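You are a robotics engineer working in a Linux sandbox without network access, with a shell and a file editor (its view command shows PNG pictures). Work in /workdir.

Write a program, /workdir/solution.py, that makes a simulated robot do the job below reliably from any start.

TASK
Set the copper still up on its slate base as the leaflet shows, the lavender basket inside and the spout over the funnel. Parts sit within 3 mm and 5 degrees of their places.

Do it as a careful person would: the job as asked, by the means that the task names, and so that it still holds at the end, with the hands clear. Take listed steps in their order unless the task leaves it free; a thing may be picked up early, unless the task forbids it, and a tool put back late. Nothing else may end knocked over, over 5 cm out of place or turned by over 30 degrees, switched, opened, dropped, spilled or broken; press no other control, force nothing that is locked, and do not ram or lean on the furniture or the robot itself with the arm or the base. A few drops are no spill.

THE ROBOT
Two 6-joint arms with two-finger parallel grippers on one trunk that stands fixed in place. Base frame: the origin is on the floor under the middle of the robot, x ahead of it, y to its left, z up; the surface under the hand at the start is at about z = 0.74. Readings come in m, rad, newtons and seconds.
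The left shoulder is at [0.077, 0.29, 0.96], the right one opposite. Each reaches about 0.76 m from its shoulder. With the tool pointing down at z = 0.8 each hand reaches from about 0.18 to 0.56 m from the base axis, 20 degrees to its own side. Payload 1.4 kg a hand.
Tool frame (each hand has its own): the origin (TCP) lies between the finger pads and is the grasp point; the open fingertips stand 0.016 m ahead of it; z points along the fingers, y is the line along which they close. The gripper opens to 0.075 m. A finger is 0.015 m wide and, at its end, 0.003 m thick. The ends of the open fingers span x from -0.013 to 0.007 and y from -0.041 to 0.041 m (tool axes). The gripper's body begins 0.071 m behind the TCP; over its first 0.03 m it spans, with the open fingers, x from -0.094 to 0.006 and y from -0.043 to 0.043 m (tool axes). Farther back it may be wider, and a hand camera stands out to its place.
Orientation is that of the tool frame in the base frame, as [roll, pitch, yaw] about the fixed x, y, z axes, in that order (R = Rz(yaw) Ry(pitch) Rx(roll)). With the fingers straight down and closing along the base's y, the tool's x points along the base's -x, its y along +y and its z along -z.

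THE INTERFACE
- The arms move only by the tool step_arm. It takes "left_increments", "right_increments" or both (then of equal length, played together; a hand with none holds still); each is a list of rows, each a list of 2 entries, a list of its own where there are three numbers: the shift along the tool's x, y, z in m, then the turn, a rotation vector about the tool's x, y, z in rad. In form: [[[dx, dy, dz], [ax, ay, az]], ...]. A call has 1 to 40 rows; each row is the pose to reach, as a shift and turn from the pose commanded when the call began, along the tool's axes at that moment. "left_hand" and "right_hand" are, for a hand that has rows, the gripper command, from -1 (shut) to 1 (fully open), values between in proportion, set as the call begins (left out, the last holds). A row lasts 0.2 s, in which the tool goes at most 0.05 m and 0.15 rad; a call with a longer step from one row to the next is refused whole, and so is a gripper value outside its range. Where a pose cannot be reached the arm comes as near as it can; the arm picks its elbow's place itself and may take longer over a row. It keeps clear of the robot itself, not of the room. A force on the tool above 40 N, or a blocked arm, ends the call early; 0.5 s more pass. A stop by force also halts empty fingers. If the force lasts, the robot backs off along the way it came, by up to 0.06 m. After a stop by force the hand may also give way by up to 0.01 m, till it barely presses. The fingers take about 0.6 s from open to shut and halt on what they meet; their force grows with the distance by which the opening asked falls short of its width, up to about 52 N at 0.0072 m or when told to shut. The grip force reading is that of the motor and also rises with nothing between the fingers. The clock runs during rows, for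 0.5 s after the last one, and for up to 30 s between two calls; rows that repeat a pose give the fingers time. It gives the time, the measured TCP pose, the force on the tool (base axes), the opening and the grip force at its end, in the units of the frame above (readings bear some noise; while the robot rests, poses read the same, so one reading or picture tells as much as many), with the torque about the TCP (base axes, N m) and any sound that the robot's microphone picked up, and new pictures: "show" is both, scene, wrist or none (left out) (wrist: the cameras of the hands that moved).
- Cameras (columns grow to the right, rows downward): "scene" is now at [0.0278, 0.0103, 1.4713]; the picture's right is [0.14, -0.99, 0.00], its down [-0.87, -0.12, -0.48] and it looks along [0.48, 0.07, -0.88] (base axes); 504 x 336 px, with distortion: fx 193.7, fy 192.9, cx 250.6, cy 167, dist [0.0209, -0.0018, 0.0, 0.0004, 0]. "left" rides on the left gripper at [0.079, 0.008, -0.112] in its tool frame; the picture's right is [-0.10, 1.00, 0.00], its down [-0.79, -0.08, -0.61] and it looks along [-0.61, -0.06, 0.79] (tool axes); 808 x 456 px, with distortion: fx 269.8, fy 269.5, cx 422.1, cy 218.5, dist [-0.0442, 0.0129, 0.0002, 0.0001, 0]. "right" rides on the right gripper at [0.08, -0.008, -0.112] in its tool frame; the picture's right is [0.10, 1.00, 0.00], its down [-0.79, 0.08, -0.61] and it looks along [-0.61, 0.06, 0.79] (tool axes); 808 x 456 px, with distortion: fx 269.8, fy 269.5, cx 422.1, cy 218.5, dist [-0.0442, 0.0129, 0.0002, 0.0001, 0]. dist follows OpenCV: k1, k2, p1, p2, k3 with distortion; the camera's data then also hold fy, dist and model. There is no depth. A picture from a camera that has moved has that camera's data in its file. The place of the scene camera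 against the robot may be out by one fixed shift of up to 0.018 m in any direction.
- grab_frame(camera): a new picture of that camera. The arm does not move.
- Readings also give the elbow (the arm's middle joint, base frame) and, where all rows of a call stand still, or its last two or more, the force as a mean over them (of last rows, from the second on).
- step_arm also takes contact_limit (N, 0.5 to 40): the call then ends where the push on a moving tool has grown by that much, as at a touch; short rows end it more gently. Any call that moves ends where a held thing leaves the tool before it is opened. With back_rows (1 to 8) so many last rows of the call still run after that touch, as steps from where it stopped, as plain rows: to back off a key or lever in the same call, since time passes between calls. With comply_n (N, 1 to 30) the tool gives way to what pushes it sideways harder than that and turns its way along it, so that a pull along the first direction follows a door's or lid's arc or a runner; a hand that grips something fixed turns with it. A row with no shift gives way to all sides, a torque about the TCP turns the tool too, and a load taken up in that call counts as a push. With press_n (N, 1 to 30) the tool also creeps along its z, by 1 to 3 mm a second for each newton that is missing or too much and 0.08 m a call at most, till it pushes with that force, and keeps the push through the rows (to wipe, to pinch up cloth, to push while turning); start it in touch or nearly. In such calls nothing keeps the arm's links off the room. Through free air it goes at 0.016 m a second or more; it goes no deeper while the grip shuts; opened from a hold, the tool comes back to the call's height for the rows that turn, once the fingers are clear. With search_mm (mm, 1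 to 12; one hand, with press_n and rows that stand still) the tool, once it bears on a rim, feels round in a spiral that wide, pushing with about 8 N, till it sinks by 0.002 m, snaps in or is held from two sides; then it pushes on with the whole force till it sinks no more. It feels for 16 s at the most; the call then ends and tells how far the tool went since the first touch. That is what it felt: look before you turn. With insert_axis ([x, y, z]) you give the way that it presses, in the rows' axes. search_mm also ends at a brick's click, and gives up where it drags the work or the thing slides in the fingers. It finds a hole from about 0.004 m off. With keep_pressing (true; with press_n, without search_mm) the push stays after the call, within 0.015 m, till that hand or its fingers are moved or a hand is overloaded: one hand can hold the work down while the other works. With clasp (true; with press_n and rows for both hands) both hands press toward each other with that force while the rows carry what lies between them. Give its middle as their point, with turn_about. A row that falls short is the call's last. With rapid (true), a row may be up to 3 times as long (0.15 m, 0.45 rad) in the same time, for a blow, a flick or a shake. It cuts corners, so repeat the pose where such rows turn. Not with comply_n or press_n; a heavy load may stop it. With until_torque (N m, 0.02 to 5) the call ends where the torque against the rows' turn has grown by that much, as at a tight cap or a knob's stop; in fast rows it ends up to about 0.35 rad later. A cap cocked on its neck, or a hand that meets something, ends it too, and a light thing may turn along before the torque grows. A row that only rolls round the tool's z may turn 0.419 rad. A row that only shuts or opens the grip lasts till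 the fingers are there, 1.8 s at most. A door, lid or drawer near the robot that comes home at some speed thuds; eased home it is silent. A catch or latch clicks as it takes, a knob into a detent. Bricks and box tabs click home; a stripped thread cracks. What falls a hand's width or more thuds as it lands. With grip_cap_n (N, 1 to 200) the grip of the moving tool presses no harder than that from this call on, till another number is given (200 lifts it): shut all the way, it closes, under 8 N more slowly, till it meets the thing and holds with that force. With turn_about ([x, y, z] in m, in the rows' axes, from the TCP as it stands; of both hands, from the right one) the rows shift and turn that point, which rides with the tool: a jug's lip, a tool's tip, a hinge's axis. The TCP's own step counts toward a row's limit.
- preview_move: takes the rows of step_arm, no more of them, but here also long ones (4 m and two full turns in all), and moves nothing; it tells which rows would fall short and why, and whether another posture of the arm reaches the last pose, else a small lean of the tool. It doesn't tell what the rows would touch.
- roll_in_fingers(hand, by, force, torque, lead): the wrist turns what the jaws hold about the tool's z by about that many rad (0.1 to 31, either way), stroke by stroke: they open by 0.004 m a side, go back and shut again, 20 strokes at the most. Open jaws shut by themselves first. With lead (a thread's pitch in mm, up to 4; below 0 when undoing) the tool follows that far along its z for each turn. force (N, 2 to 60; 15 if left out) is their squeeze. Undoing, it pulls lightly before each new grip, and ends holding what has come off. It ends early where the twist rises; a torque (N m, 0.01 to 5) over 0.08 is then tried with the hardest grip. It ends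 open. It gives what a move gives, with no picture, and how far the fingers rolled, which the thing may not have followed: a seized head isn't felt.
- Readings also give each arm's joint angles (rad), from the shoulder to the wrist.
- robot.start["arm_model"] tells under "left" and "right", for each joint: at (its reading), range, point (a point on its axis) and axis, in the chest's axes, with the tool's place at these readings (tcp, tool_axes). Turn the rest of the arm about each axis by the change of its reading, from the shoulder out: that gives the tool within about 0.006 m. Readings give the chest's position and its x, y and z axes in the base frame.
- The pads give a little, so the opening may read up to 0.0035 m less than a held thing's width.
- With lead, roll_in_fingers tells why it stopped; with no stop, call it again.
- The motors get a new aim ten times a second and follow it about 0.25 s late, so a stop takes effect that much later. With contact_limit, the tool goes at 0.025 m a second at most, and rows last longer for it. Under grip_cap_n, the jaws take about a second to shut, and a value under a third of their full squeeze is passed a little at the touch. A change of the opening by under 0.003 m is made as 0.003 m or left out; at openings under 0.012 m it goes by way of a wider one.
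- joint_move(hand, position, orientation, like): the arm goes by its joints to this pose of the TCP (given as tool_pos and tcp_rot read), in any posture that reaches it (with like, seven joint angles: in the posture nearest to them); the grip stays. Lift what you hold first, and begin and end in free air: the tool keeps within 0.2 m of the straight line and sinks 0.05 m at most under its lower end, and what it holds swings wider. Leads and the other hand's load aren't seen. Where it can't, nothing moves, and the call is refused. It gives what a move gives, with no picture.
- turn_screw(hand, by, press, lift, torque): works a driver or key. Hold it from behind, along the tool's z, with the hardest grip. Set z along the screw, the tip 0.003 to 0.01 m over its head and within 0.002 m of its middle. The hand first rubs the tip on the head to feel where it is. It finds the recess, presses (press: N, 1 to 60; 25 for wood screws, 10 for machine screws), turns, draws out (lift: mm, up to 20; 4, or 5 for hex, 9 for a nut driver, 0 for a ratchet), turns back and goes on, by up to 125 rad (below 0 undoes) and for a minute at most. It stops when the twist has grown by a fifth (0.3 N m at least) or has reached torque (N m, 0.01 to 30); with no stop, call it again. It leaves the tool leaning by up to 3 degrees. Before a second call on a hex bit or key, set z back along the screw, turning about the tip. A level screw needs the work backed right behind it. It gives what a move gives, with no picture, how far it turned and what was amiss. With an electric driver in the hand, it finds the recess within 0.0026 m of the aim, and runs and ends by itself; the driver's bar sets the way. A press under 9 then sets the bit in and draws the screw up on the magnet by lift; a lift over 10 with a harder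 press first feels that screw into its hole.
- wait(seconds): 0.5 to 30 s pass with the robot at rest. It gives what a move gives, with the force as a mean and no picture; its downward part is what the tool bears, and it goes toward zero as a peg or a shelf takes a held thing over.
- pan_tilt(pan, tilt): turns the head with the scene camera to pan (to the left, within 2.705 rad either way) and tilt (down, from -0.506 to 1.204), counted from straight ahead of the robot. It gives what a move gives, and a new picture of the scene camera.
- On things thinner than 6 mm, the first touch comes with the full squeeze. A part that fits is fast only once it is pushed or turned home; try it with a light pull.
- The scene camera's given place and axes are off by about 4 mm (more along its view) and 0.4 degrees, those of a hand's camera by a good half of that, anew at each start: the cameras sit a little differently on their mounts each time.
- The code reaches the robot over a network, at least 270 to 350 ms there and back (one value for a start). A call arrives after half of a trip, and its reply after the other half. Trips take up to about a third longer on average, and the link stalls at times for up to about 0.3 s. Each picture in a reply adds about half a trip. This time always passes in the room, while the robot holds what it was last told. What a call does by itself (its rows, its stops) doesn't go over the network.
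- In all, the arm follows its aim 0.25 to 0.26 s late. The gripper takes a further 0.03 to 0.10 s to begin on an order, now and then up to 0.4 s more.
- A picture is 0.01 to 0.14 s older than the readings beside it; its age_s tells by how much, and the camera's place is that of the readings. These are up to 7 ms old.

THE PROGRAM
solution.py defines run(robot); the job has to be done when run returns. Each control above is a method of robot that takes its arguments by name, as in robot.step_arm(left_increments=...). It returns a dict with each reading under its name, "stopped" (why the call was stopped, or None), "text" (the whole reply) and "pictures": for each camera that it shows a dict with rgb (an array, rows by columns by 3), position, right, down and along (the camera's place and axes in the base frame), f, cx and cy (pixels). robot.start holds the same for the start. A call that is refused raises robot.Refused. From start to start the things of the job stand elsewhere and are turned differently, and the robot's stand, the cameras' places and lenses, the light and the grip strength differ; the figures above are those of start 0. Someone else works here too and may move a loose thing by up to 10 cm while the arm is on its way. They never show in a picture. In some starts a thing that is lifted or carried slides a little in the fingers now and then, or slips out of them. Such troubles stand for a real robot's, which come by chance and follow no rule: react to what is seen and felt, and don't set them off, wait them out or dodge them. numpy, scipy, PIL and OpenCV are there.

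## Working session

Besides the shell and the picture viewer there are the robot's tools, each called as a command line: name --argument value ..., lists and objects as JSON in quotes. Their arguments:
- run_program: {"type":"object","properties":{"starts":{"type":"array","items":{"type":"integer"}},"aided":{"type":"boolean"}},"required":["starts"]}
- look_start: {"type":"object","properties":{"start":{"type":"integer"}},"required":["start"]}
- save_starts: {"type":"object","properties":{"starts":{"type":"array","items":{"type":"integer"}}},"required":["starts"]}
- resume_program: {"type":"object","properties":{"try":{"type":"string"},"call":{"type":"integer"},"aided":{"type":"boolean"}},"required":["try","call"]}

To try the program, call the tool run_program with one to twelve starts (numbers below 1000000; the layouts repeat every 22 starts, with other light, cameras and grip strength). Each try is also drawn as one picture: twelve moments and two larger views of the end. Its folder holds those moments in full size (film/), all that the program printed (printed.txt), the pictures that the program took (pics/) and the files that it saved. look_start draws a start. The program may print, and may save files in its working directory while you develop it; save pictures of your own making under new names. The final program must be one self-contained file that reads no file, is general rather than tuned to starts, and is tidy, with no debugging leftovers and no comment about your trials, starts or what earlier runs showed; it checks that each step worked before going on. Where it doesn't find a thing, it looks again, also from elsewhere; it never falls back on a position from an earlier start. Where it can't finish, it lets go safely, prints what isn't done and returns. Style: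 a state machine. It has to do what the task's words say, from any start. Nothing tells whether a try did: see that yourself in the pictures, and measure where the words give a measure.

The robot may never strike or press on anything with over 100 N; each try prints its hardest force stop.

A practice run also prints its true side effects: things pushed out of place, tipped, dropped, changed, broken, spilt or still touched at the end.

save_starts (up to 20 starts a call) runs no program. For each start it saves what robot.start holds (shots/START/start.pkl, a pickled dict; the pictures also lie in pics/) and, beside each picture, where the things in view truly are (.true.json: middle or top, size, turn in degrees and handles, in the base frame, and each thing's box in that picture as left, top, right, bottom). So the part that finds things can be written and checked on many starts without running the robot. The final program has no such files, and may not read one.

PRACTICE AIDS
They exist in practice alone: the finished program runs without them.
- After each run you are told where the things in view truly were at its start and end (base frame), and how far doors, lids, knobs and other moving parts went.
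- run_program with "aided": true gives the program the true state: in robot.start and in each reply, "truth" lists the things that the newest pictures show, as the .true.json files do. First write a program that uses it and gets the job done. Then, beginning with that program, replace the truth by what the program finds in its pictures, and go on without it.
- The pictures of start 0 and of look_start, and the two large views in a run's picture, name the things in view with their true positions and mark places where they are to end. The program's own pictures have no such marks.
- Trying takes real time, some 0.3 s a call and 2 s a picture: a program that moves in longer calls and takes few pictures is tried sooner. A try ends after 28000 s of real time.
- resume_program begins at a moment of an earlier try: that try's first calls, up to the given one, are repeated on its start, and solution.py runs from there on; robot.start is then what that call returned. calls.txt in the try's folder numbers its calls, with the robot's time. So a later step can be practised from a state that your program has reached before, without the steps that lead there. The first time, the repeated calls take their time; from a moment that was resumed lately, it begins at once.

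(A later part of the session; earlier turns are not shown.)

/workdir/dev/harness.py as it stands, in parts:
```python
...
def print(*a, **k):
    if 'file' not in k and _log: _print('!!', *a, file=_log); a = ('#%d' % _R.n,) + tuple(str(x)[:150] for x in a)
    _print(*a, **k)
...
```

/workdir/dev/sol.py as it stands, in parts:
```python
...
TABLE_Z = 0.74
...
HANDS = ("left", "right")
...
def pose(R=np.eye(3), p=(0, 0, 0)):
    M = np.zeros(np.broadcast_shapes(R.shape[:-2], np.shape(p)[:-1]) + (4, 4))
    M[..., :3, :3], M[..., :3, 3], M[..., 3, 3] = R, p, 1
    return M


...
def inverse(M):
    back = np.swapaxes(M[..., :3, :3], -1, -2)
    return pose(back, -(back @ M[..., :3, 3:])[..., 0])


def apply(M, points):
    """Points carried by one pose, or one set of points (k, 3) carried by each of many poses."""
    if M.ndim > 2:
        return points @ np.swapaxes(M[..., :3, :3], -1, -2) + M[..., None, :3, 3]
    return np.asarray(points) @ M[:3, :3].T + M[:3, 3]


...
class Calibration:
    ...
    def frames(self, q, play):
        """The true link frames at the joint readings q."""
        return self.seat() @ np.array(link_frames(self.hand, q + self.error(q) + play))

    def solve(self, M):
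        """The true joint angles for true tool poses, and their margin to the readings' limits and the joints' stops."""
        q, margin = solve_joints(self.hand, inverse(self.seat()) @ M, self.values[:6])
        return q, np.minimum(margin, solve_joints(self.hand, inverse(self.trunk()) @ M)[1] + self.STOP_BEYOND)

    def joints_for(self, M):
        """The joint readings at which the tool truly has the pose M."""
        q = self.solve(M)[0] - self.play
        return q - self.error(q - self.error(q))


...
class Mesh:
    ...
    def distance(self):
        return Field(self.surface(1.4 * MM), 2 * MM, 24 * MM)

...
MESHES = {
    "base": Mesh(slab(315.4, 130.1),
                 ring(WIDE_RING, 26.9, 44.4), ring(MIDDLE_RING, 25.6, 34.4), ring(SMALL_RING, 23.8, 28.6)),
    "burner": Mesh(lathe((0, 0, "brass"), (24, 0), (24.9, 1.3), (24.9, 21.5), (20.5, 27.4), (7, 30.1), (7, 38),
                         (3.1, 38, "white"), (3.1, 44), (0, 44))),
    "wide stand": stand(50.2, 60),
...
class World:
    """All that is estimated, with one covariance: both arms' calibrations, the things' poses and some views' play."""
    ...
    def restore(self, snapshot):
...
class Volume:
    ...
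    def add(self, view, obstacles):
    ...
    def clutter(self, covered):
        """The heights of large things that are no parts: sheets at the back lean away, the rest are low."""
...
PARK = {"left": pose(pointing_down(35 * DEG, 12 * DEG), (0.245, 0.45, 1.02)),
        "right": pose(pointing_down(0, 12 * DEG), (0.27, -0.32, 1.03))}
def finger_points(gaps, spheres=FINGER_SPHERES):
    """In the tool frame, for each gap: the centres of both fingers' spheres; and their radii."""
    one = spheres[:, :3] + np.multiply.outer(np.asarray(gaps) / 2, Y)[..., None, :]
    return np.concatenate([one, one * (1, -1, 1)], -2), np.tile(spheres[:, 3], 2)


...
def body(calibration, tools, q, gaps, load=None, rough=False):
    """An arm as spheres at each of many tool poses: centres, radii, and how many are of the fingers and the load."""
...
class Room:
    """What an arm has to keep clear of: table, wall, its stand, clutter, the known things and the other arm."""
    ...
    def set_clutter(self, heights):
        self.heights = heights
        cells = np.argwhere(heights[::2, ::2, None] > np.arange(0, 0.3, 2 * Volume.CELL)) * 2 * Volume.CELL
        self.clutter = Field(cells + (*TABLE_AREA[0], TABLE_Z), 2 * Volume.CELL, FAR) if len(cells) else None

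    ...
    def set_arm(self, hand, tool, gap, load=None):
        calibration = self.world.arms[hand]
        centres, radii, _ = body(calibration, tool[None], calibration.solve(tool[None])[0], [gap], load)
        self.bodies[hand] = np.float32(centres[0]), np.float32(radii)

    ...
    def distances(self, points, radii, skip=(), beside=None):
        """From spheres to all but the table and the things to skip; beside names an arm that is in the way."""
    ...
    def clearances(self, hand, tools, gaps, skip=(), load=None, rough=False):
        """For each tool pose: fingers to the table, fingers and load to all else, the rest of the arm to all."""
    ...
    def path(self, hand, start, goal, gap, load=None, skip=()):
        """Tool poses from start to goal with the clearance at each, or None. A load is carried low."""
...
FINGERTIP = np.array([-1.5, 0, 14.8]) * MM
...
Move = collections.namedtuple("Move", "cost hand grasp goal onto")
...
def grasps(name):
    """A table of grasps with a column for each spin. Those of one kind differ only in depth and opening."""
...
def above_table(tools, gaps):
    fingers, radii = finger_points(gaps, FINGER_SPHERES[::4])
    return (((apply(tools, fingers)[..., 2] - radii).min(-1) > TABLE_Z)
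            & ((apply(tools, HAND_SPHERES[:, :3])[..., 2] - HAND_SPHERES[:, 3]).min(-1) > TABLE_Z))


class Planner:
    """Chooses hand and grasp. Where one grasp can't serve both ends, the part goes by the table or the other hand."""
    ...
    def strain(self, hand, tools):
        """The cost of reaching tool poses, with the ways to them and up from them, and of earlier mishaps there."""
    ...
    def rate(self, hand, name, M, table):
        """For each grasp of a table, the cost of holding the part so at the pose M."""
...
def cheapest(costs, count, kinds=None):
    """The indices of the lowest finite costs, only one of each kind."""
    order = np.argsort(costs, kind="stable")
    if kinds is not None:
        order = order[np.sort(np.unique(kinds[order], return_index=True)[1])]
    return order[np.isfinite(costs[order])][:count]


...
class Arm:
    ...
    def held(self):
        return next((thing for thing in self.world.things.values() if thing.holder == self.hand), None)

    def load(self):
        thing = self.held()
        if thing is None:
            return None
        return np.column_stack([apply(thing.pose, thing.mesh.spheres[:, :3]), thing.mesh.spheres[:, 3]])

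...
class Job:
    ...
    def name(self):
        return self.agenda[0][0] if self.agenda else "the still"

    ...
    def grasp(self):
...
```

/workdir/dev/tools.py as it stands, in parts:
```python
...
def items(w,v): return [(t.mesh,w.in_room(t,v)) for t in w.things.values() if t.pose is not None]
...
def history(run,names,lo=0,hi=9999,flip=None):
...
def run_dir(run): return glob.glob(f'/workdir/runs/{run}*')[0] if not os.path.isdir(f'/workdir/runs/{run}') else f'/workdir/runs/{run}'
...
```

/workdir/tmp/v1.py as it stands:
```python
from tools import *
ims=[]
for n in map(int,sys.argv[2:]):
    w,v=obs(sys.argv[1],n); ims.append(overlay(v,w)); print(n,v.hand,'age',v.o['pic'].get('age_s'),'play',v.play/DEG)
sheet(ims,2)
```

```bash
cd /workdir; ./lg 024_start87 53 80 | cut -c1-200
```

```text
 #53 l rows 2 [ -2 -19 0 -7 -9 3] F [-1 1 -2] gap 4.6 miss [-0.3 0. -0.5] 0.1deg
SET_DOWN wide stand #53 t=165 
 #54 l rows 2 [ 0 -8 -9 3 -8 2] F [-6 3 -2] gap 4.6 miss [ 0.5 -0.6 1. ] 0.4deg
RELEASE wide stand #54 t=166 
 #55 l rows 1 [-1 -8 -6 2 -7 1] F [ 0 0 -1] gap 21.7
 #56 l rows 1 [-1 1 -6 4 -3 -1] F [1 1 1] gap 21.7
 #57 l rows 10 [-2 -3 3 -1 0 1] F [-9 4 -2] gap 21.7 miss [0.7 0.8 0.6] 0.1deg
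 OBS #57 wide 0.86/383 d0.4 [] 1.2s
CHECK wide stand #57 t=172 
 SITS [ 0.6 -0.6 -0.1] tilt 0.1 yaw 89.8
PLAN pipe #57 t=172 
APPROACH pipe #57 t=172 left table cost 46.8 lean 33/48
 #58 l rows 29 [ -2 4 7 -12 2 -8] F [-2 1 0] gap 17.7 miss [travel] 1.6
 OBS #58 pipe 0.87/179 d0.1 [] 0.5s
 #59 l rows 3 [-2 -2 2 -3 2 0] F [ 1 0 -1] gap 17.7 miss [-0. 0.4 -1.7] 0.4deg
 OBS #59 pipe 0.92/179 d0.0 [] 0.4s
GRASP pipe #59 t=185 
 #60 l rows 5 [ -3 15 -12 6 -6 -4] F [-4 1 1] gap 17.7 miss [ 0.5 -0.6 4.5] 0.5deg
 #61 l rows 2 [-1 11 4 2 -4 -1] F [0 1 2] gap 17.7 miss [ 2.2 -1.7 4. ] 0.5deg
 #62 l rows 2 [ 1 13 7 6 -4 2] F [-12 4 4] gap 17.5 miss [ 2.1 -1.5 3.5] 0.6deg
!! pipe: the fingers met something
RECOVER pipe #62 t=190 
 #63 l rows 1 [-1 2 -3 2 -2 3] F [-6 2 1] gap 17.7
 #64 l rows 1 [ 0 2 -2 1 -2 3] F [0 0 0] gap 17.7
 #65 l rows 7 [ 4 -4 -2 -1 8 6] F [4 0 0] gap 17.7 miss [-1. -0.3 -1.5] 0.4deg
 OBS #65 pipe 0.82/206 d2.4 [] 0.5s
PLAN pipe #65 t=194 
APPROACH pipe #65 t=194 left table cost 53.3 lean 33/48
 #66 l rows 7 [ 0 -6 -5 6 6 6] F [ 3 -1 0] gap 17.7 miss [travel] 1.8
 OBS #66 pipe 0.85/162 d0.3 [] 0.4s
 #67 l rows 7 [ 0 19 -28 11 1 0] F [-2 1 -1] gap 17.7 miss [-2.5 -0.3 0.9] 0.2deg
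 OBS #67 pipe 0.84/183 d0.2 [] 0.5s
GRASP pipe #67 t=203 
 #68 l rows 5 [-3 12 -2 0 -3 -1] F [-4 1 1] gap 17.7 miss [2.1 0.1 4.6] 0.4deg
 #69 l rows 2 [ -3 8 20 -13 -4 0] F [-2 1 2] gap 17.5 miss [ 2.4 -0.3 4.4] 0.3deg
 #70 l rows 2 [-3 14 3 8 -6 1] F [1 0 2] gap 17.5 miss [ 2.9 -0.5 5.1] 1.0deg
!! pipe: the fingers met something
RECOVER pipe #70 t=208 
 #71 l rows 1 [-1 4 -8 6 0 0] F [-7 2 2] gap 17.7
 #72 l rows 1 [-1 3 -4 4 0 0] F [-1 0 0] gap 17.7
 #73 l rows 7 [ 3 -9 2 0 6 7] F [ 3 -1 -1] gap 17.7 miss [-0.2 0.1 -2.7] 0.3deg
 OBS #73 pipe 0.80/203 d3.1 [] 0.7s
PLAN pipe #73 t=212 
APPROACH pipe #73 t=212 left table cost 60.7 lean 33/48
 #74 l rows 7 [ 3 -8 3 2 2 2] F [2 0 0] gap 17.7 miss [travel] 1.1
 OBS #74 pipe 0.72/173 d0.3 [] 0.6s
 #75 l rows 7 [-5 5 -7 5 -7 -6] F [-4 0 1] gap 17.7 miss [-0.5 1.3 -0.6] 0.2deg
 OBS #75 pipe 0.82/165 d0.3 [] 0.4s
GRASP pipe #75 t=221 
 #76 l rows 5 [-4 5 13 -5 -8 -4] F [ 8 -1 0] gap 17.7 miss [ 2.4 -0.3 5.5] 0.5deg
 #77 l rows 2 [ -5 7 19 -3 -12 -6] F [-2 1 2] gap 17.5 miss [ 2.7 -0.2 5. ] 0.7deg
 #78 l rows 2 [ -4 24 -10 23 -5 -1] F [-8 3 4] gap 17.5 miss [ 2.7 -0.4 4.7] 1.0deg
!! pipe: the fingers met something
RECOVER pipe #78 t=226 
 #79 l rows 1 [-1 -1 3 2 -2 2] F [-7 2 2] gap 17.7
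 #80 l rows 1 [-1 -3 7 -1 -3 0] F [ 0 -1 0] gap 17.7
```

```bash
cd /workdir && ./py tmp/v1.py 024_start87 55 56 65 66 2>&1 | tail -5; ls runs/024_start87/obs00[5-8]*
```

```text
        ~~~^^^^^^^^^^^^^^^
  File "/workdir/dev/tools.py", line 82, in obs
    o=pickle.load(open(f'{run}/obs{n:04d}.pkl','rb')); w=World(); w.restore(o[when]); w.tools=dict(o['tools']); h=o['hand']
                  ~~~~^^^^^^^^^^^^^^^^^^^^^^^^^^^^^^
FileNotFoundError: [Errno 2] No such file or directory: '/workdir/runs/024_start87/obs0055.pkl'
runs/024_start87/obs0051.pkl
runs/024_start87/obs0057.pkl
runs/024_start87/obs0058.pkl
runs/024_start87/obs0059.pkl
runs/024_start87/obs0065.pkl
runs/024_start87/obs0066.pkl
runs/024_start87/obs0067.pkl
runs/024_start87/obs0073.pkl
runs/024_start87/obs0074.pkl
runs/024_start87/obs0075.pkl
runs/024_start87/obs0081.pkl
runs/024_start87/obs0082.pkl
runs/024_start87/obs0083.pkl
runs/024_start87/obs0088.pkl
```

```bash
cd /workdir && ./py tmp/v1.py 024_start87 58 59 65 75 2>&1 | tail -5; ./py - <<'EOF'
from tools import *
history('024_start87',['pipe'],50,90)
s=pickle.load(open('runs/024_start87/state0059_grasp.pkl','rb')); m=Move(*s['move']); w=World(); w.restore(s['world']); M=w.things['pipe'].pose
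print(M.round(3), m.grasp); T=M@m.grasp['tool']; print(T.round(3)); print(w.arms['left'].solve(T))
F,r=finger_points(m.grasp['gap']); P=apply(T,F); print(((P[:,2]-r).min()-TABLE_Z)*1e3)
print((MESHES['pipe'].distance(apply(m.grasp['tool'],F))-r).min()*1e3)
EOF
```

```text
58 left age 0.102 play [-0.11  0.04 -0.   -0.11 -0.01 -0.03]
59 left age 0.092 play [-0.05  0.05  0.01 -0.08 -0.04 -0.04]
65 left age 0.1 play [-0.18  0.05  0.04 -0.02  0.05  0.03]
75 left age 0.08 play [ 0.1  -0.04 -0.01  0.09  0.01  0.09]
51 l  | pipe true [  6.5 143.1  10. ] yaw -177 tilt 91 err [0.9 1.1 0.9] -0.0
57 l  | pipe true [  6.5 143.1  10. ] yaw -177 tilt 91 err [0.8 1.1 0.9] -0.0
58 l  | pipe true [  6.5 143.1  10. ] yaw -177 tilt 91 err [0.9 0.9 0.9] -0.1
59 l  | pipe true [  6.5 143.1  10. ] yaw -177 tilt 91 err [0.9 0.9 1. ] -0.1
65 l  | pipe true [  6.5 146.1  10. ] yaw -177 tilt 91 err [0.8 0.6 1.1] 0.1
66 l  | pipe true [  6.5 146.1  10. ] yaw -177 tilt 91 err [0.8 0.6 1. ] 0.1
67 l  | pipe true [  6.5 146.1  10. ] yaw -177 tilt 91 err [0.9 0.7 1.1] 0.1
73 l  | pipe true [  6.4 150.1  10. ] yaw -176 tilt 91 err [1.  0.1 1.2] -0.6
74 l  | pipe true [  6.4 150.1  10. ] yaw -176 tilt 91 err [1.  0.1 1. ] -0.5
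75 l  | pipe true [  6.4 150.1  10. ] yaw -176 tilt 91 err [1.1 0.3 1. ] -0.6
81 l  | pipe true [  6.3 154.1  10. ] yaw -176 tilt 91 err [1.1 0.3 1.2] -0.1
82 l  | pipe true [  6.3 154.1  10. ] yaw -176 tilt 91 err [1.  0.4 1.1] -0.2
83 l  | pipe true [  6.3 154.1  10. ] yaw -176 tilt 91 err [1.  0.4 1.1] -0.2
88 l  | pipe true [  6.3 154.1  10. ] yaw -176 tilt 91 err [0.9 0.6 1. ] -0.2
[[-0.03  0.02  1.    0.66]
 [ 1.    0.    0.03 -0.02]
 [-0.    1.   -0.02  0.75]
 [ 0.    0.    0.    1.  ]] ([[-0.9200941472310918, -0.13133010133661863, -0.3690246126127678, 0.09060532459537125], [0.3904483620877298, -0.38268343236509034, -0.8373192145987589, 0.009628720060798191], [-0.03125438807749888, -0.9144975642811668, 0.40338240932112335, 0.008964257570147948], [0.0, 0.0, 0.0, 1.0]], [0.088, 0.0, 0.013367669172932329], 0.012, 0.018000000000000002, 4.948745415043396, 340)
[[ 0.01 -0.92  0.4   0.66]
 [-0.92 -0.16 -0.36  0.07]
 [ 0.39 -0.37 -0.84  0.76]
 [ 0.    0.    0.    1.  ]]
(array([-0.24,  1.37,  0.73,  0.54,  0.26, -1.97]), np.float64(0.07039531220462769))
1.4890274167134177
3.1019411147273948
```

View /workdir/tmp/a.png

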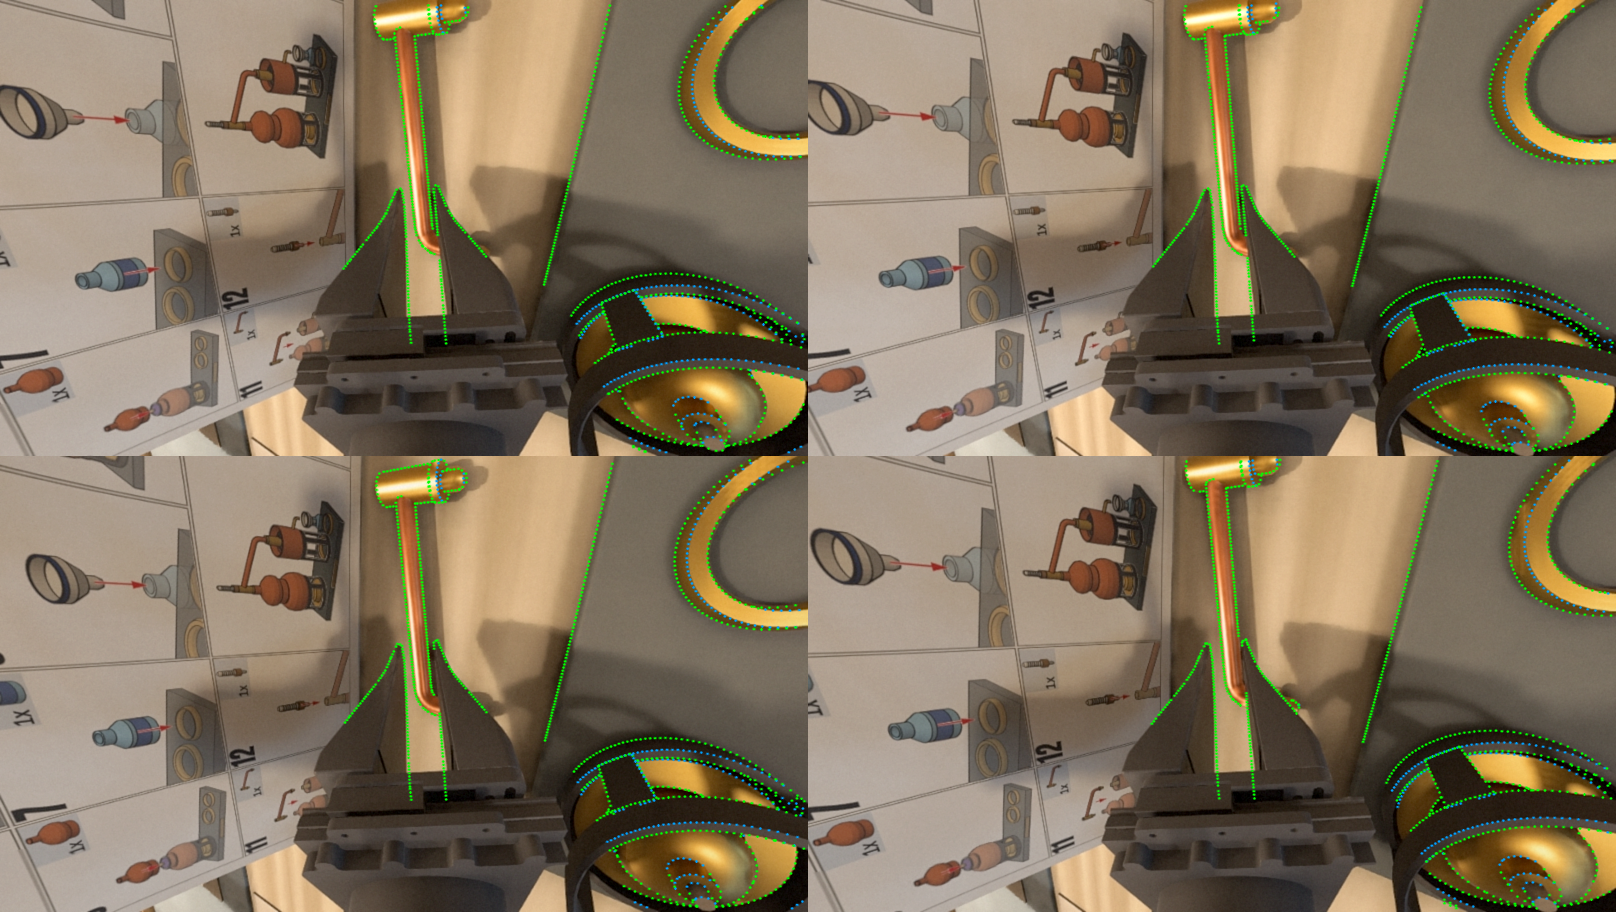

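```bash
cd /workdir && ./py - <<'EOF'
from tools import *
np.set_printoptions(precision=1)
C={c['n']:c for c in pickle.load(open('runs/024_start87/calls.pkl','rb'))}
for st,ns in ((59,(59,60,61,62,63,64)),(67,(67,68,69,70,71,72)),(75,(75,76,77,78,79,80))):
    s=pickle.load(open('runs/024_start87/state%04d_grasp.pkl'%st,'rb')); m=Move(*s['move']); w=World(); w.restore(s['world']); a=w.arms['left']; a.play=s['play']['left']
    T=w.things['pipe'].pose@m.grasp['tool']; qd=a.joints_for(T)
    R=Room(w); R.near_edge,R.right_edge=s['edges']; R.set_clutter(np.load('runs/024_start87/clutter.npy')); R.set_arm('right',PARK['right'],.075)
    print('goal clear',R.clearances('left',T[None],.018,['pipe'])*1e3)
    for n in ns:
        F=a.frames(C[n]['q'],a.play)[-1]
        print(n,'cmd-des',(C[n]['cmd'][-1]-qd)*1e3,'q-des',(C[n]['q']-qd)*1e3,'clear',R.clearances('left',F[None],.018,['pipe'])[0]*1e3)
q=a.solve(T[None])[0]; c,r,k=body(a,T[None],q,[.018]); d=R.distances(c,r,['pipe'])[0]
for i in np.argsort(d)[:6]: print(i,k,d[i]*1e3,c[0,i]*1e3,apply(inverse(T),c[0,i])*1e3,r[i]*1e3)
EOF
```

```text
goal clear [[ 1.5 40.8 15.3]]
59 cmd-des [  17.4 -175.4  233.2  -55.    10.2   10.1] q-des [  19.3 -173.6  231.3  -51.7    8.1   10.2] clear [31.4 37.9  6.4]
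60 cmd-des [-2.3  4.4 -2.8  1.2 -1.1 -2.4] q-des [  0.6 -10.9   9.2  -5.2   4.8   1.7] clear [ 5.9 42.8 15.7]
61 cmd-des [-2.6 11.  -8.6  4.4 -4.5 -3.5] q-des [ -1.8   0.2 -12.2   2.8  -0.3  -2.6] clear [ 5.4 42.8 17. ]
62 cmd-des [-0.7 10.6  3.6  1.  -4.1 -0. ] q-des [-1.6 -2.6 -3.5 -4.6 -0.5 -1.9] clear [ 4.9 42.8 16.8]
63 cmd-des [-1.6 -2.6 -3.5 -4.6 -0.5 -1.9] q-des [-0.8 -5.  -0.1 -7.   1.4 -4.5] clear [ 5.7 42.8 16.8]
64 cmd-des [-1.6 -2.6 -3.5 -4.6 -0.5 -1.9] q-des [-1.3 -5.1 -1.1 -6.1  1.2 -4.9] clear [ 6.  42.9 16.8]
goal clear [[ 1.6 41.  17.3]]
67 cmd-des [  19.3 -178.9  238.4  -52.8    8.4   16.3] q-des [  19.4 -198.   266.4  -63.7    7.5   15.9] clear [35.1 38.9  8.2]
68 cmd-des [ -1.3  10.7 -13.4   7.2  -1.3  -2. ] q-des [  1.4  -1.6 -11.5   7.2   2.2  -1.3] clear [ 6.1 40.4 19.4]
69 cmd-des [-2.2 11.7 -1.4 -0.5 -2.6 -0.2] q-des [  0.8   3.2 -21.1  12.4   1.5  -0.4] clear [ 5.9 40.1 19.8]
70 cmd-des [-2.6  5.2 10.9 -8.5 -3.4  0.3] q-des [  0.9  -9.1   8.  -16.2   2.4  -0.3] clear [ 6.5 39.9 19.8]
71 cmd-des [  0.9  -9.1   8.  -16.2   2.4  -0.3] q-des [  1.8 -12.8  16.  -22.6   2.9  -0.4] clear [ 6.7 39.8 19.7]
72 cmd-des [  0.9  -9.1   8.  -16.2   2.4  -0.3] q-des [  1.7 -11.6  12.4 -20.2   2.9  -0.5] clear [ 7.  39.8 19.9]
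goal clear [[ 1.6 37.7 19.7]]
75 cmd-des [  19.9 -190.9  263.3  -63.     6.7   14.9] q-des [  24.5 -196.3  270.3  -67.7   14.    20.7] clear [33.7 43.7 13.1]
76 cmd-des [-2.3  5.6 -4.4  3.6 -3.4 -3.7] q-des [  1.6   0.2 -16.9   8.4   4.8   0.5] clear [ 6.9 37.2 23.2]
77 cmd-des [-3.2  5.6 10.2 -4.6 -6.1 -4. ] q-des [ 2.1 -1.9 -8.6 -1.2  5.7  2.3] clear [ 6.4 36.9 23.3]
78 cmd-des [-4.4  7.5 14.  -2.5 -9.2 -5.4] q-des [ -0.8 -16.7  24.2 -25.7  -4.4  -4.3] clear [ 6.1 36.8 22.4]
79 cmd-des [ -0.8 -16.7  24.2 -25.7  -4.4  -4.3] q-des [ -0.2 -15.8  20.8 -27.5  -2.   -6.3] clear [ 7.2 36.4 23.1]
80 cmd-des [ -0.8 -16.7  24.2 -25.7  -4.4  -4.3] q-des [ -0.1 -14.2  17.  -24.9  -1.   -4.4] clear [ 7.3 36.4 23.3]
116 110 19.685205 [608.1 168.4 779.1] [-82.  32. -75.] 18.000000000000004
125 110 21.056246 [601.5 149.6 804.1] [-55.  32. -92.] 18.000000000000004
117 110 24.868168 [601.2 174.4 793.5] [-82.  32. -92.] 18.000000000000004
142 110 24.939095 [621.7 153.  839.5] [ -44.    0. -115.] 38.0
133 110 25.610935 [601.9 124.7 814.7] [-28.  32. -92.] 18.000000000000004
124 110 28.606586 [608.4 143.5 789.7] [-55.  32. -75.] 18.000000000000004
```

```bash
cd /workdir && cat > tmp/tip.py <<'EOF'
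from tools import *
rows=[]
for r in sorted(glob.glob('runs/02*/')+glob.glob('runs/019*/')):
    if not os.path.exists(r+'calls.pkl'): continue
    C={c['n']:c for c in pickle.load(open(r+'calls.pkl','rb'))}
    for f in sorted(glob.glob(r+'state*_grasp.pkl')):
        s=pickle.load(open(f,'rb')); m=Move(*s['move']); name=s['job']['agenda'][0][0]
        w=World(); w.restore(s['world']); a=w.arms[m.hand]; a.play=s['play'][m.hand]; G=w.things[name].pose@m.grasp['tool']
        if G[2,3]>.775: continue
        n=s['n']+1; k=0
        while n+1 in C and C[n+1]['state']=='grasp' and 'line' in ''.join(C[n+1]['by'])+('line' if '_line2' in C[n+1]['by'] else ''): n+=1; k+=1
        T=a.frames(C[n]['q'],a.play)[-1]; g=C[n]['gap']/2e-3
        def low(T,pts): return (apply(T,np.array([(x,sg*(g+y),z) for x,y,z in pts for sg in (1,-1)])*1e-3)[:,2].min()-.74)*1e3
        F,rr=finger_points(C[n]['gap']); mine=((apply(T,F)[:,2]-rr).min()-.74)*1e3
        goal=((apply(G,F)[:,2]-rr).min()-.74)*1e3
        rows.append((mine,'%s %s#%d %s tries %d goal %.1f mine %.1f blunt %.1f z16 %.1f | axes z-comp %s body %.0f'%(r[5:-1],m.hand[0],n,name[:5],k,goal,mine,low(T,[(-13,0,16),(-13,3,16),(7,0,16),(7,3,16)]),low(T,[(-8,0,16),(-8,3,16),(7,0,16),(7,3,16)]),T[2,:3].round(2),(apply(T,np.array([(-94,43,-71),(-94,-43,-71)])*1e-3)[:,2].min()-.74)*1e3)))
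for _,s in sorted(rows)[:45]: print(s)
EOF
./py tmp/tip.py
```

```text
021_start14 r#174 therm tries 1 goal 0.8 mine 0.7 blunt -0.8 z16 -0.8 | axes z-comp [-0.25 -0.   -0.97] body 109
021_start12 r#87 therm tries 1 goal 0.6 mine 1.1 blunt -0.4 z16 -0.4 | axes z-comp [-0.41 -0.   -0.91] body 120
023_start52 r#164 pipe tries 0 goal 1.1 mine 1.2 blunt -0.1 z16 -0.1 | axes z-comp [ 0.    0.01 -1.  ] body 86
024_start66 r#260 therm tries 0 goal 2.1 mine 1.4 blunt -0.0 z16 -0.0 | axes z-comp [-0.12  0.   -0.99] body 98
024_start71 r#238 therm tries 1 goal 1.4 mine 1.4 blunt -0.7 z16 -0.2 | axes z-comp [ 0.1  -0.   -0.99] body 78
021_start14 r#186 therm tries 0 goal 1.8 mine 1.4 blunt -3.3 z16 -1.1 | axes z-comp [ 0.44 -0.   -0.9 ] body 39
024_start73 r#230 therm tries 0 goal 3.1 mine 1.5 blunt -0.0 z16 -0.0 | axes z-comp [-0.44 -0.   -0.9 ] body 122
021_start5 r#159 therm tries 0 goal 1.4 mine 1.7 blunt -0.4 z16 0.1 | axes z-comp [ 0.1  0.  -1. ] body 78
023_start48 r#233 therm tries 1 goal 1.4 mine 1.7 blunt -3.1 z16 -0.8 | axes z-comp [ 0.44 -0.   -0.9 ] body 39
024_start75 r#272 therm tries 0 goal 1.5 mine 1.7 blunt -0.4 z16 0.1 | axes z-comp [ 0.1   0.   -0.99] body 78
021_start18 l#212 pipe tries 0 goal 1.8 mine 1.8 blunt 0.3 z16 0.3 | axes z-comp [-0.   -0.16 -0.99] body 82
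024_start85 r#211 pipe tries 1 goal 1.3 mine 1.8 blunt 0.1 z16 0.1 | axes z-comp [ 0.    0.38 -0.93] body 70
021_start10 r#174 pipe tries 1 goal 1.6 mine 1.8 blunt 0.3 z16 0.4 | axes z-comp [ 0.    0.11 -0.99] body 84
023_start52 r#152 pipe tries 2 goal 2.7 mine 1.8 blunt 0.2 z16 0.2 | axes z-comp [-0.42  0.01 -0.91] body 121
023_start55 l#183 therm tries 0 goal 0.7 mine 1.8 blunt -0.6 z16 -0.1 | axes z-comp [ 0.11  0.26 -0.96] body 66
021_start16 r#219 therm tries 1 goal 2.0 mine 1.8 blunt -2.9 z16 -0.7 | axes z-comp [ 0.44 -0.   -0.9 ] body 40
021_start12 r#164 therm tries 1 goal 2.7 mine 1.9 blunt -0.3 z16 0.3 | axes z-comp [ 0.11 -0.   -0.99] body 78
024_start79 l#227 pipe tries 2 goal 1.3 mine 1.9 blunt 0.3 z16 0.4 | axes z-comp [ 0.01  0.15 -0.99] body 81
023_start50 r#188 pipe tries 0 goal 1.6 mine 1.9 blunt 0.2 z16 0.2 | axes z-comp [-0.01  0.36 -0.93] body 71
024_start85 r#243 therm tries 0 goal 2.4 mine 1.9 blunt -1.5 z16 -0.2 | axes z-comp [ 0.27  0.   -0.96] body 60
023_start62 r#226 therm tries 2 goal 0.5 mine 1.9 blunt -0.5 z16 0.0 | axes z-comp [ 0.1  -0.28 -0.96] body 66
023_start64 r#175 pipe tries 1 goal 2.7 mine 2.0 blunt 0.7 z16 0.7 | axes z-comp [-0.   -0.02 -1.  ] body 87
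021_start20 r#160 pipe tries 0 goal 3.2 mine 2.1 blunt 0.8 z16 0.8 | axes z-comp [ 0.   -0.02 -1.  ] body 87
024_start66 r#273 therm tries 0 goal 1.5 mine 2.1 blunt -1.3 z16 0.1 | axes z-comp [ 0.26  0.   -0.96] body 61
024_start79 r#266 therm tries 0 goal 1.4 mine 2.2 blunt -2.5 z16 -0.3 | axes z-comp [ 0.43  0.   -0.9 ] body 41
021_start16 r#206 therm tries 0 goal 2.9 mine 2.2 blunt 0.3 z16 0.7 | axes z-comp [ 0.08  0.   -1.  ] body 81
023_start55 r#162 pipe tries 2 goal 1.5 mine 2.3 blunt 0.7 z16 0.7 | axes z-comp [-0.   -0.37 -0.93] body 71
023_start62 r#234 therm tries 2 goal 0.4 mine 2.3 blunt -0.1 z16 0.4 | axes z-comp [ 0.11 -0.26 -0.96] body 67
021_start10 l#198 therm tries 2 goal 1.7 mine 2.4 blunt -2.3 z16 -0.1 | axes z-comp [ 0.43  0.   -0.9 ] body 41
023_start62 l#210 pipe tries 2 goal 1.6 mine 2.4 blunt 1.0 z16 1.0 | axes z-comp [-0.    0.16 -0.99] body 82
023_start64 l#127 therm tries 1 goal 0.9 mine 2.5 blunt 0.3 z16 0.7 | axes z-comp [ 0.07 -0.26 -0.96] body 70
024_start82 r#265 therm tries 0 goal 2.0 mine 2.5 blunt 0.4 z16 0.9 | axes z-comp [ 0.09  0.   -1.  ] body 79
023_start45 r#191 therm tries 1 goal 3.4 mine 2.5 blunt 0.5 z16 0.9 | axes z-comp [ 0.1  0.  -1. ] body 79
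021_start20 r#201 therm tries 2 goal 1.0 mine 2.5 blunt 0.2 z16 0.7 | axes z-comp [ 0.09  0.25 -0.96] body 70
023_start47 l#163 therm tries 0 goal 1.2 mine 2.6 blunt -1.2 z16 0.2 | axes z-comp [ 0.27  0.26 -0.93] body 51
021_start16 r#193 pipe tries 2 goal 1.0 mine 2.7 blunt 0.9 z16 0.9 | axes z-comp [-0.02  0.49 -0.87] body 65
021_start10 l#37 therm tries 0 goal 2.8 mine 2.7 blunt -2.0 z16 0.2 | axes z-comp [ 0.43  0.01 -0.9 ] body 42
023_start50 r#214 therm tries 1 goal 1.5 mine 2.7 blunt 0.6 z16 1.1 | axes z-comp [ 0.11  0.01 -0.99] body 78
023_start52 r#191 therm tries 2 goal 2.3 mine 2.7 blunt -2.0 z16 0.2 | axes z-comp [ 0.43  0.   -0.9 ] body 41
021_start20 r#299 therm tries 2 goal 1.6 mine 2.9 blunt -1.9 z16 0.3 | axes z-comp [ 0.44  0.   -0.9 ] body 40
023_start46 r#182 therm tries 2 goal 2.4 mine 3.0 blunt -1.7 z16 0.4 | axes z-comp [ 0.43 -0.01 -0.9 ] body 42
024_start82 l#230 pipe tries 1 goal 2.4 mine 3.0 blunt -1.8 z16 0.3 | axes z-comp [ 0.42  0.15 -0.89] body 38
023_start64 l#197 therm tries 2 goal 1.7 mine 3.1 blunt -1.5 z16 0.6 | axes z-comp [ 0.42  0.   -0.91] body 43
024_start79 r#253 therm tries 2 goal 2.2 mine 3.1 blunt 1.5 z16 1.5 | axes z-comp [-0.59 -0.   -0.81] body 131
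023_start48 r#188 pipe tries 2 goal 2.9 mine 3.1 blunt 1.8 z16 1.8 | axes z-comp [-0.01  0.02 -1.  ] body 90
```

```bash
cd /workdir && cat > tmp/g1.py <<'EOF'
from tools import *
def load(run,n,st='*'):
    r=run_dir(run); s=pickle.load(open(glob.glob(r+'/state%04d_%s.pkl'%(n,st))[0],'rb')); w=World(); w.restore(s['world'])
    R=Room(w); R.near_edge,R.right_edge=s['edges']; R.set_clutter(np.load(r+'/clutter.npy'))
    for h in HANDS: R.set_arm(h,PARK[h],.0); w.tools[h]=PARK[h]
    return s,w,R,Planner(w,R)
def listing(w,R,P,name,top=8):
    t=grasps(name).ravel(); M=w.things[name].pose
    for h in HANDS:
        c=t['cost']+P.rate(h,name,M,t); T=M@t['tool']; st=P.strain(h,T)
        print(h,'finite',np.isfinite(t['cost']).sum(),'above',(np.isfinite(t['cost'])&above_table(T,t['gap'])).sum(),'reach',(np.isfinite(t['cost'])&above_table(T,t['gap'])&np.isfinite(st)).sum(),'free',np.isfinite(c).sum())
        for i in cheapest(c,top,t['kind']): print('  %.1f (own %.1f strain %.1f)'%(c[i],t['cost'][i],st[i]),t['point'][i]*1e3,'gap %.0f depth %.1f'%(t['gap'][i]*1e3,(apply(t['tool'][i],FINGERTIP)-t['point'][i])@t['tool'][i][:3,2]*1e3),'zc',T[i,2,:3],R.clearances(h,T[i][None],t['gap'][i],[name])[0]*1e3)
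if __name__=='__main__':
    s,w,R,P=load(sys.argv[1],int(sys.argv[2])); listing(w,R,P,sys.argv[3])
EOF
./py tmp/g1.py 024_start87 57 pipe; ./lg 024_start87 0 20 | grep -v "#" | head; grep -n "^APPROACH" runs/024_start87/log.txt | head -12
```

```text
left finite 9812 above 1030 reach 14 free 2
  12.9 (own 4.9 strain 3.7) [88.    0.   13.37] gap 18 depth 4.0 zc [ 0.39 -0.37 -0.84] [ 1.48 40.92 15.13]
right finite 9812 above 1030 reach 2 free 0


24:APPROACH burner #20 t=67 real 234 left seat cost 1.3 lean 0/0
68:APPROACH wide stand #36 t=129 real 289 left seat cost 0.6 lean 0/0
123:APPROACH pipe #57 t=172 real 348 left table cost 46.8 lean 33/48
145:APPROACH pipe #65 t=194 real 371 left table cost 53.3 lean 33/48
167:APPROACH pipe #73 t=212 real 394 left table cost 60.7 lean 33/48
190:APPROACH boiler #81 t=230 real 416 left seat cost 3.3 lean 40/40
241:APPROACH basket #101 t=273 real 468 left seat cost 1.6 lean 20/20
305:APPROACH dome #127 t=318 real 524 left seat cost 2.4 lean 40/40
357:APPROACH flask #147 t=357 real 583 right seat cost 0.7 lean 0/0
416:APPROACH funnel #171 t=404 real 642 right seat cost 0.9 lean 20/20
468:APPROACH tall stand #191 t=442 real 689 right seat cost 1.5 lean 20/20
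520:APPROACH pot #211 t=484 real 742 right seat cost 4.7 lean 60/60
```

```bash
cd /workdir && cat > tmp/ev.py <<'EOF'
from tools import *
for r in sorted(sum([glob.glob(f'runs/{p}*/') for p in sys.argv[1:]],[])):
    if not os.path.exists(r+'log.txt'): continue
    last={}; held=set(); out=[]
    for f in sorted(glob.glob(r+'obs*.pkl')):
        o=pickle.load(open(f,'rb')); n=int(f[-8:-4])
        for k,(M,h) in o['after'][2].items():
            if h: held.add(k)
        for k,t in o['truth'].items():
            c=np.array(t['centre'])
            if k in last and k not in held and np.linalg.norm(c-last[k][0])>.008 and c[2]<.8 and last[k][0][2]<.8: out.append('#%d-%d(%s) %s %s->%s yaw %d->%d tilt %d'%(last[k][2],n,o['name'][:5],k,last[k][0]*1e3,c*1e3,last[k][1],t['yaw'],t['tilt']))
            last[k]=(c,t['yaw'],n)
    print(r[5:-1],out,[l.strip()[3:40] for l in open(r+'log.txt') if l.startswith('!!') and 'set up' not in l][:4])
EOF
./py tmp/ev.py 019 02 | cut -c1-420
```

```text
019_start11 [] []
019_start6 [] []
021_start10 ['#162-169(pipe) pipe [ 549. -136.  750.]->[ 539. -147.  750.] yaw 117->91 tilt 91'] ['pipe: the right arm was halted: stopp']
021_start12 [] []
021_start14 [] []
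021_start16 [] ['funnel: it does not sit in its place']
021_start18 [] ['pipe: it stays 9 mm above its seat', 'pipe: it stays 7 mm above its seat', 'thermometer: no grasp is within reach', 'thermometer: no grasp is within reach']
021_start20 [] ['funnel: the fingers met something', 'thermometer: the fingers met somethin', 'thermometer: the right arm was halted', 'thermometer: the dome has left its pl']
021_start5 [] []
021_start7 [] ['pipe: it does not sit in its place', 'thermometer: things are not as they w']
023_start45 ['#22-24(the s) basket [444. 218. 769.]->[378. 216. 770.] yaw -2->-2 tilt 0'] ['thermometer: it does not sit in its p']
023_start46 [] []
023_start47 [] []
023_start48 ['#177-178(pipe) pipe [ 471. -188.  750.]->[ 425. -212.  750.] yaw -169->-167 tilt 91'] ['burner: the left arm finds no free wa', 'flask: it stays 6 mm above its seat', 'pipe: things are not as they were', 'pipe: things are not as they were']
023_start50 [] ['dome: the dome has left its place', 'thermometer: the thermometer has left']
023_start52 [] ['wide stand: things are not as they we']
023_start55 [] []
023_start62 ['#152-161(pot) pot [ 522. -320.  785.]->[ 371. -294.  797.] yaw -5->105 tilt 90'] ['pot: the right arm was halted: stoppe', 'thermometer: the fingers met somethin']
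023_start64 ['#63-68(baske) basket [404. 374. 769.]->[472. 410. 770.] yaw -125->-126 tilt 0'] ['basket: the fingers shut to 0 mm']
024_start66 [] ['boiler: the left arm was halted: stop', 'basket: it is caught on the rim of it']
024_start71 [] ['boiler: the left arm was halted: stop']
024_start73 ['#113-116(flask) pot [ 457. -274.  785.]->[ 454. -304.  785.] yaw 173->174 tilt 0'] ['flask: things are not as they were']
024_start75 ['#127-130(flask) tall stand [ 322. -331.  785.]->[ 329. -361.  785.] yaw -84->-84 tilt 0'] ['flask: things are not as they were']
024_start79 [] []
024_start82 [] []
024_start85 ['#59-60(boile) boiler [545. 288. 778.]->[498. 249. 778.] yaw 101->100 tilt 0'] ['boiler: things are not as they were']
024_start87 [] ['pipe: the fingers met something', 'pipe: the fingers met something', 'pipe: the fingers met something', 'pot: it does not sit in its place']
```

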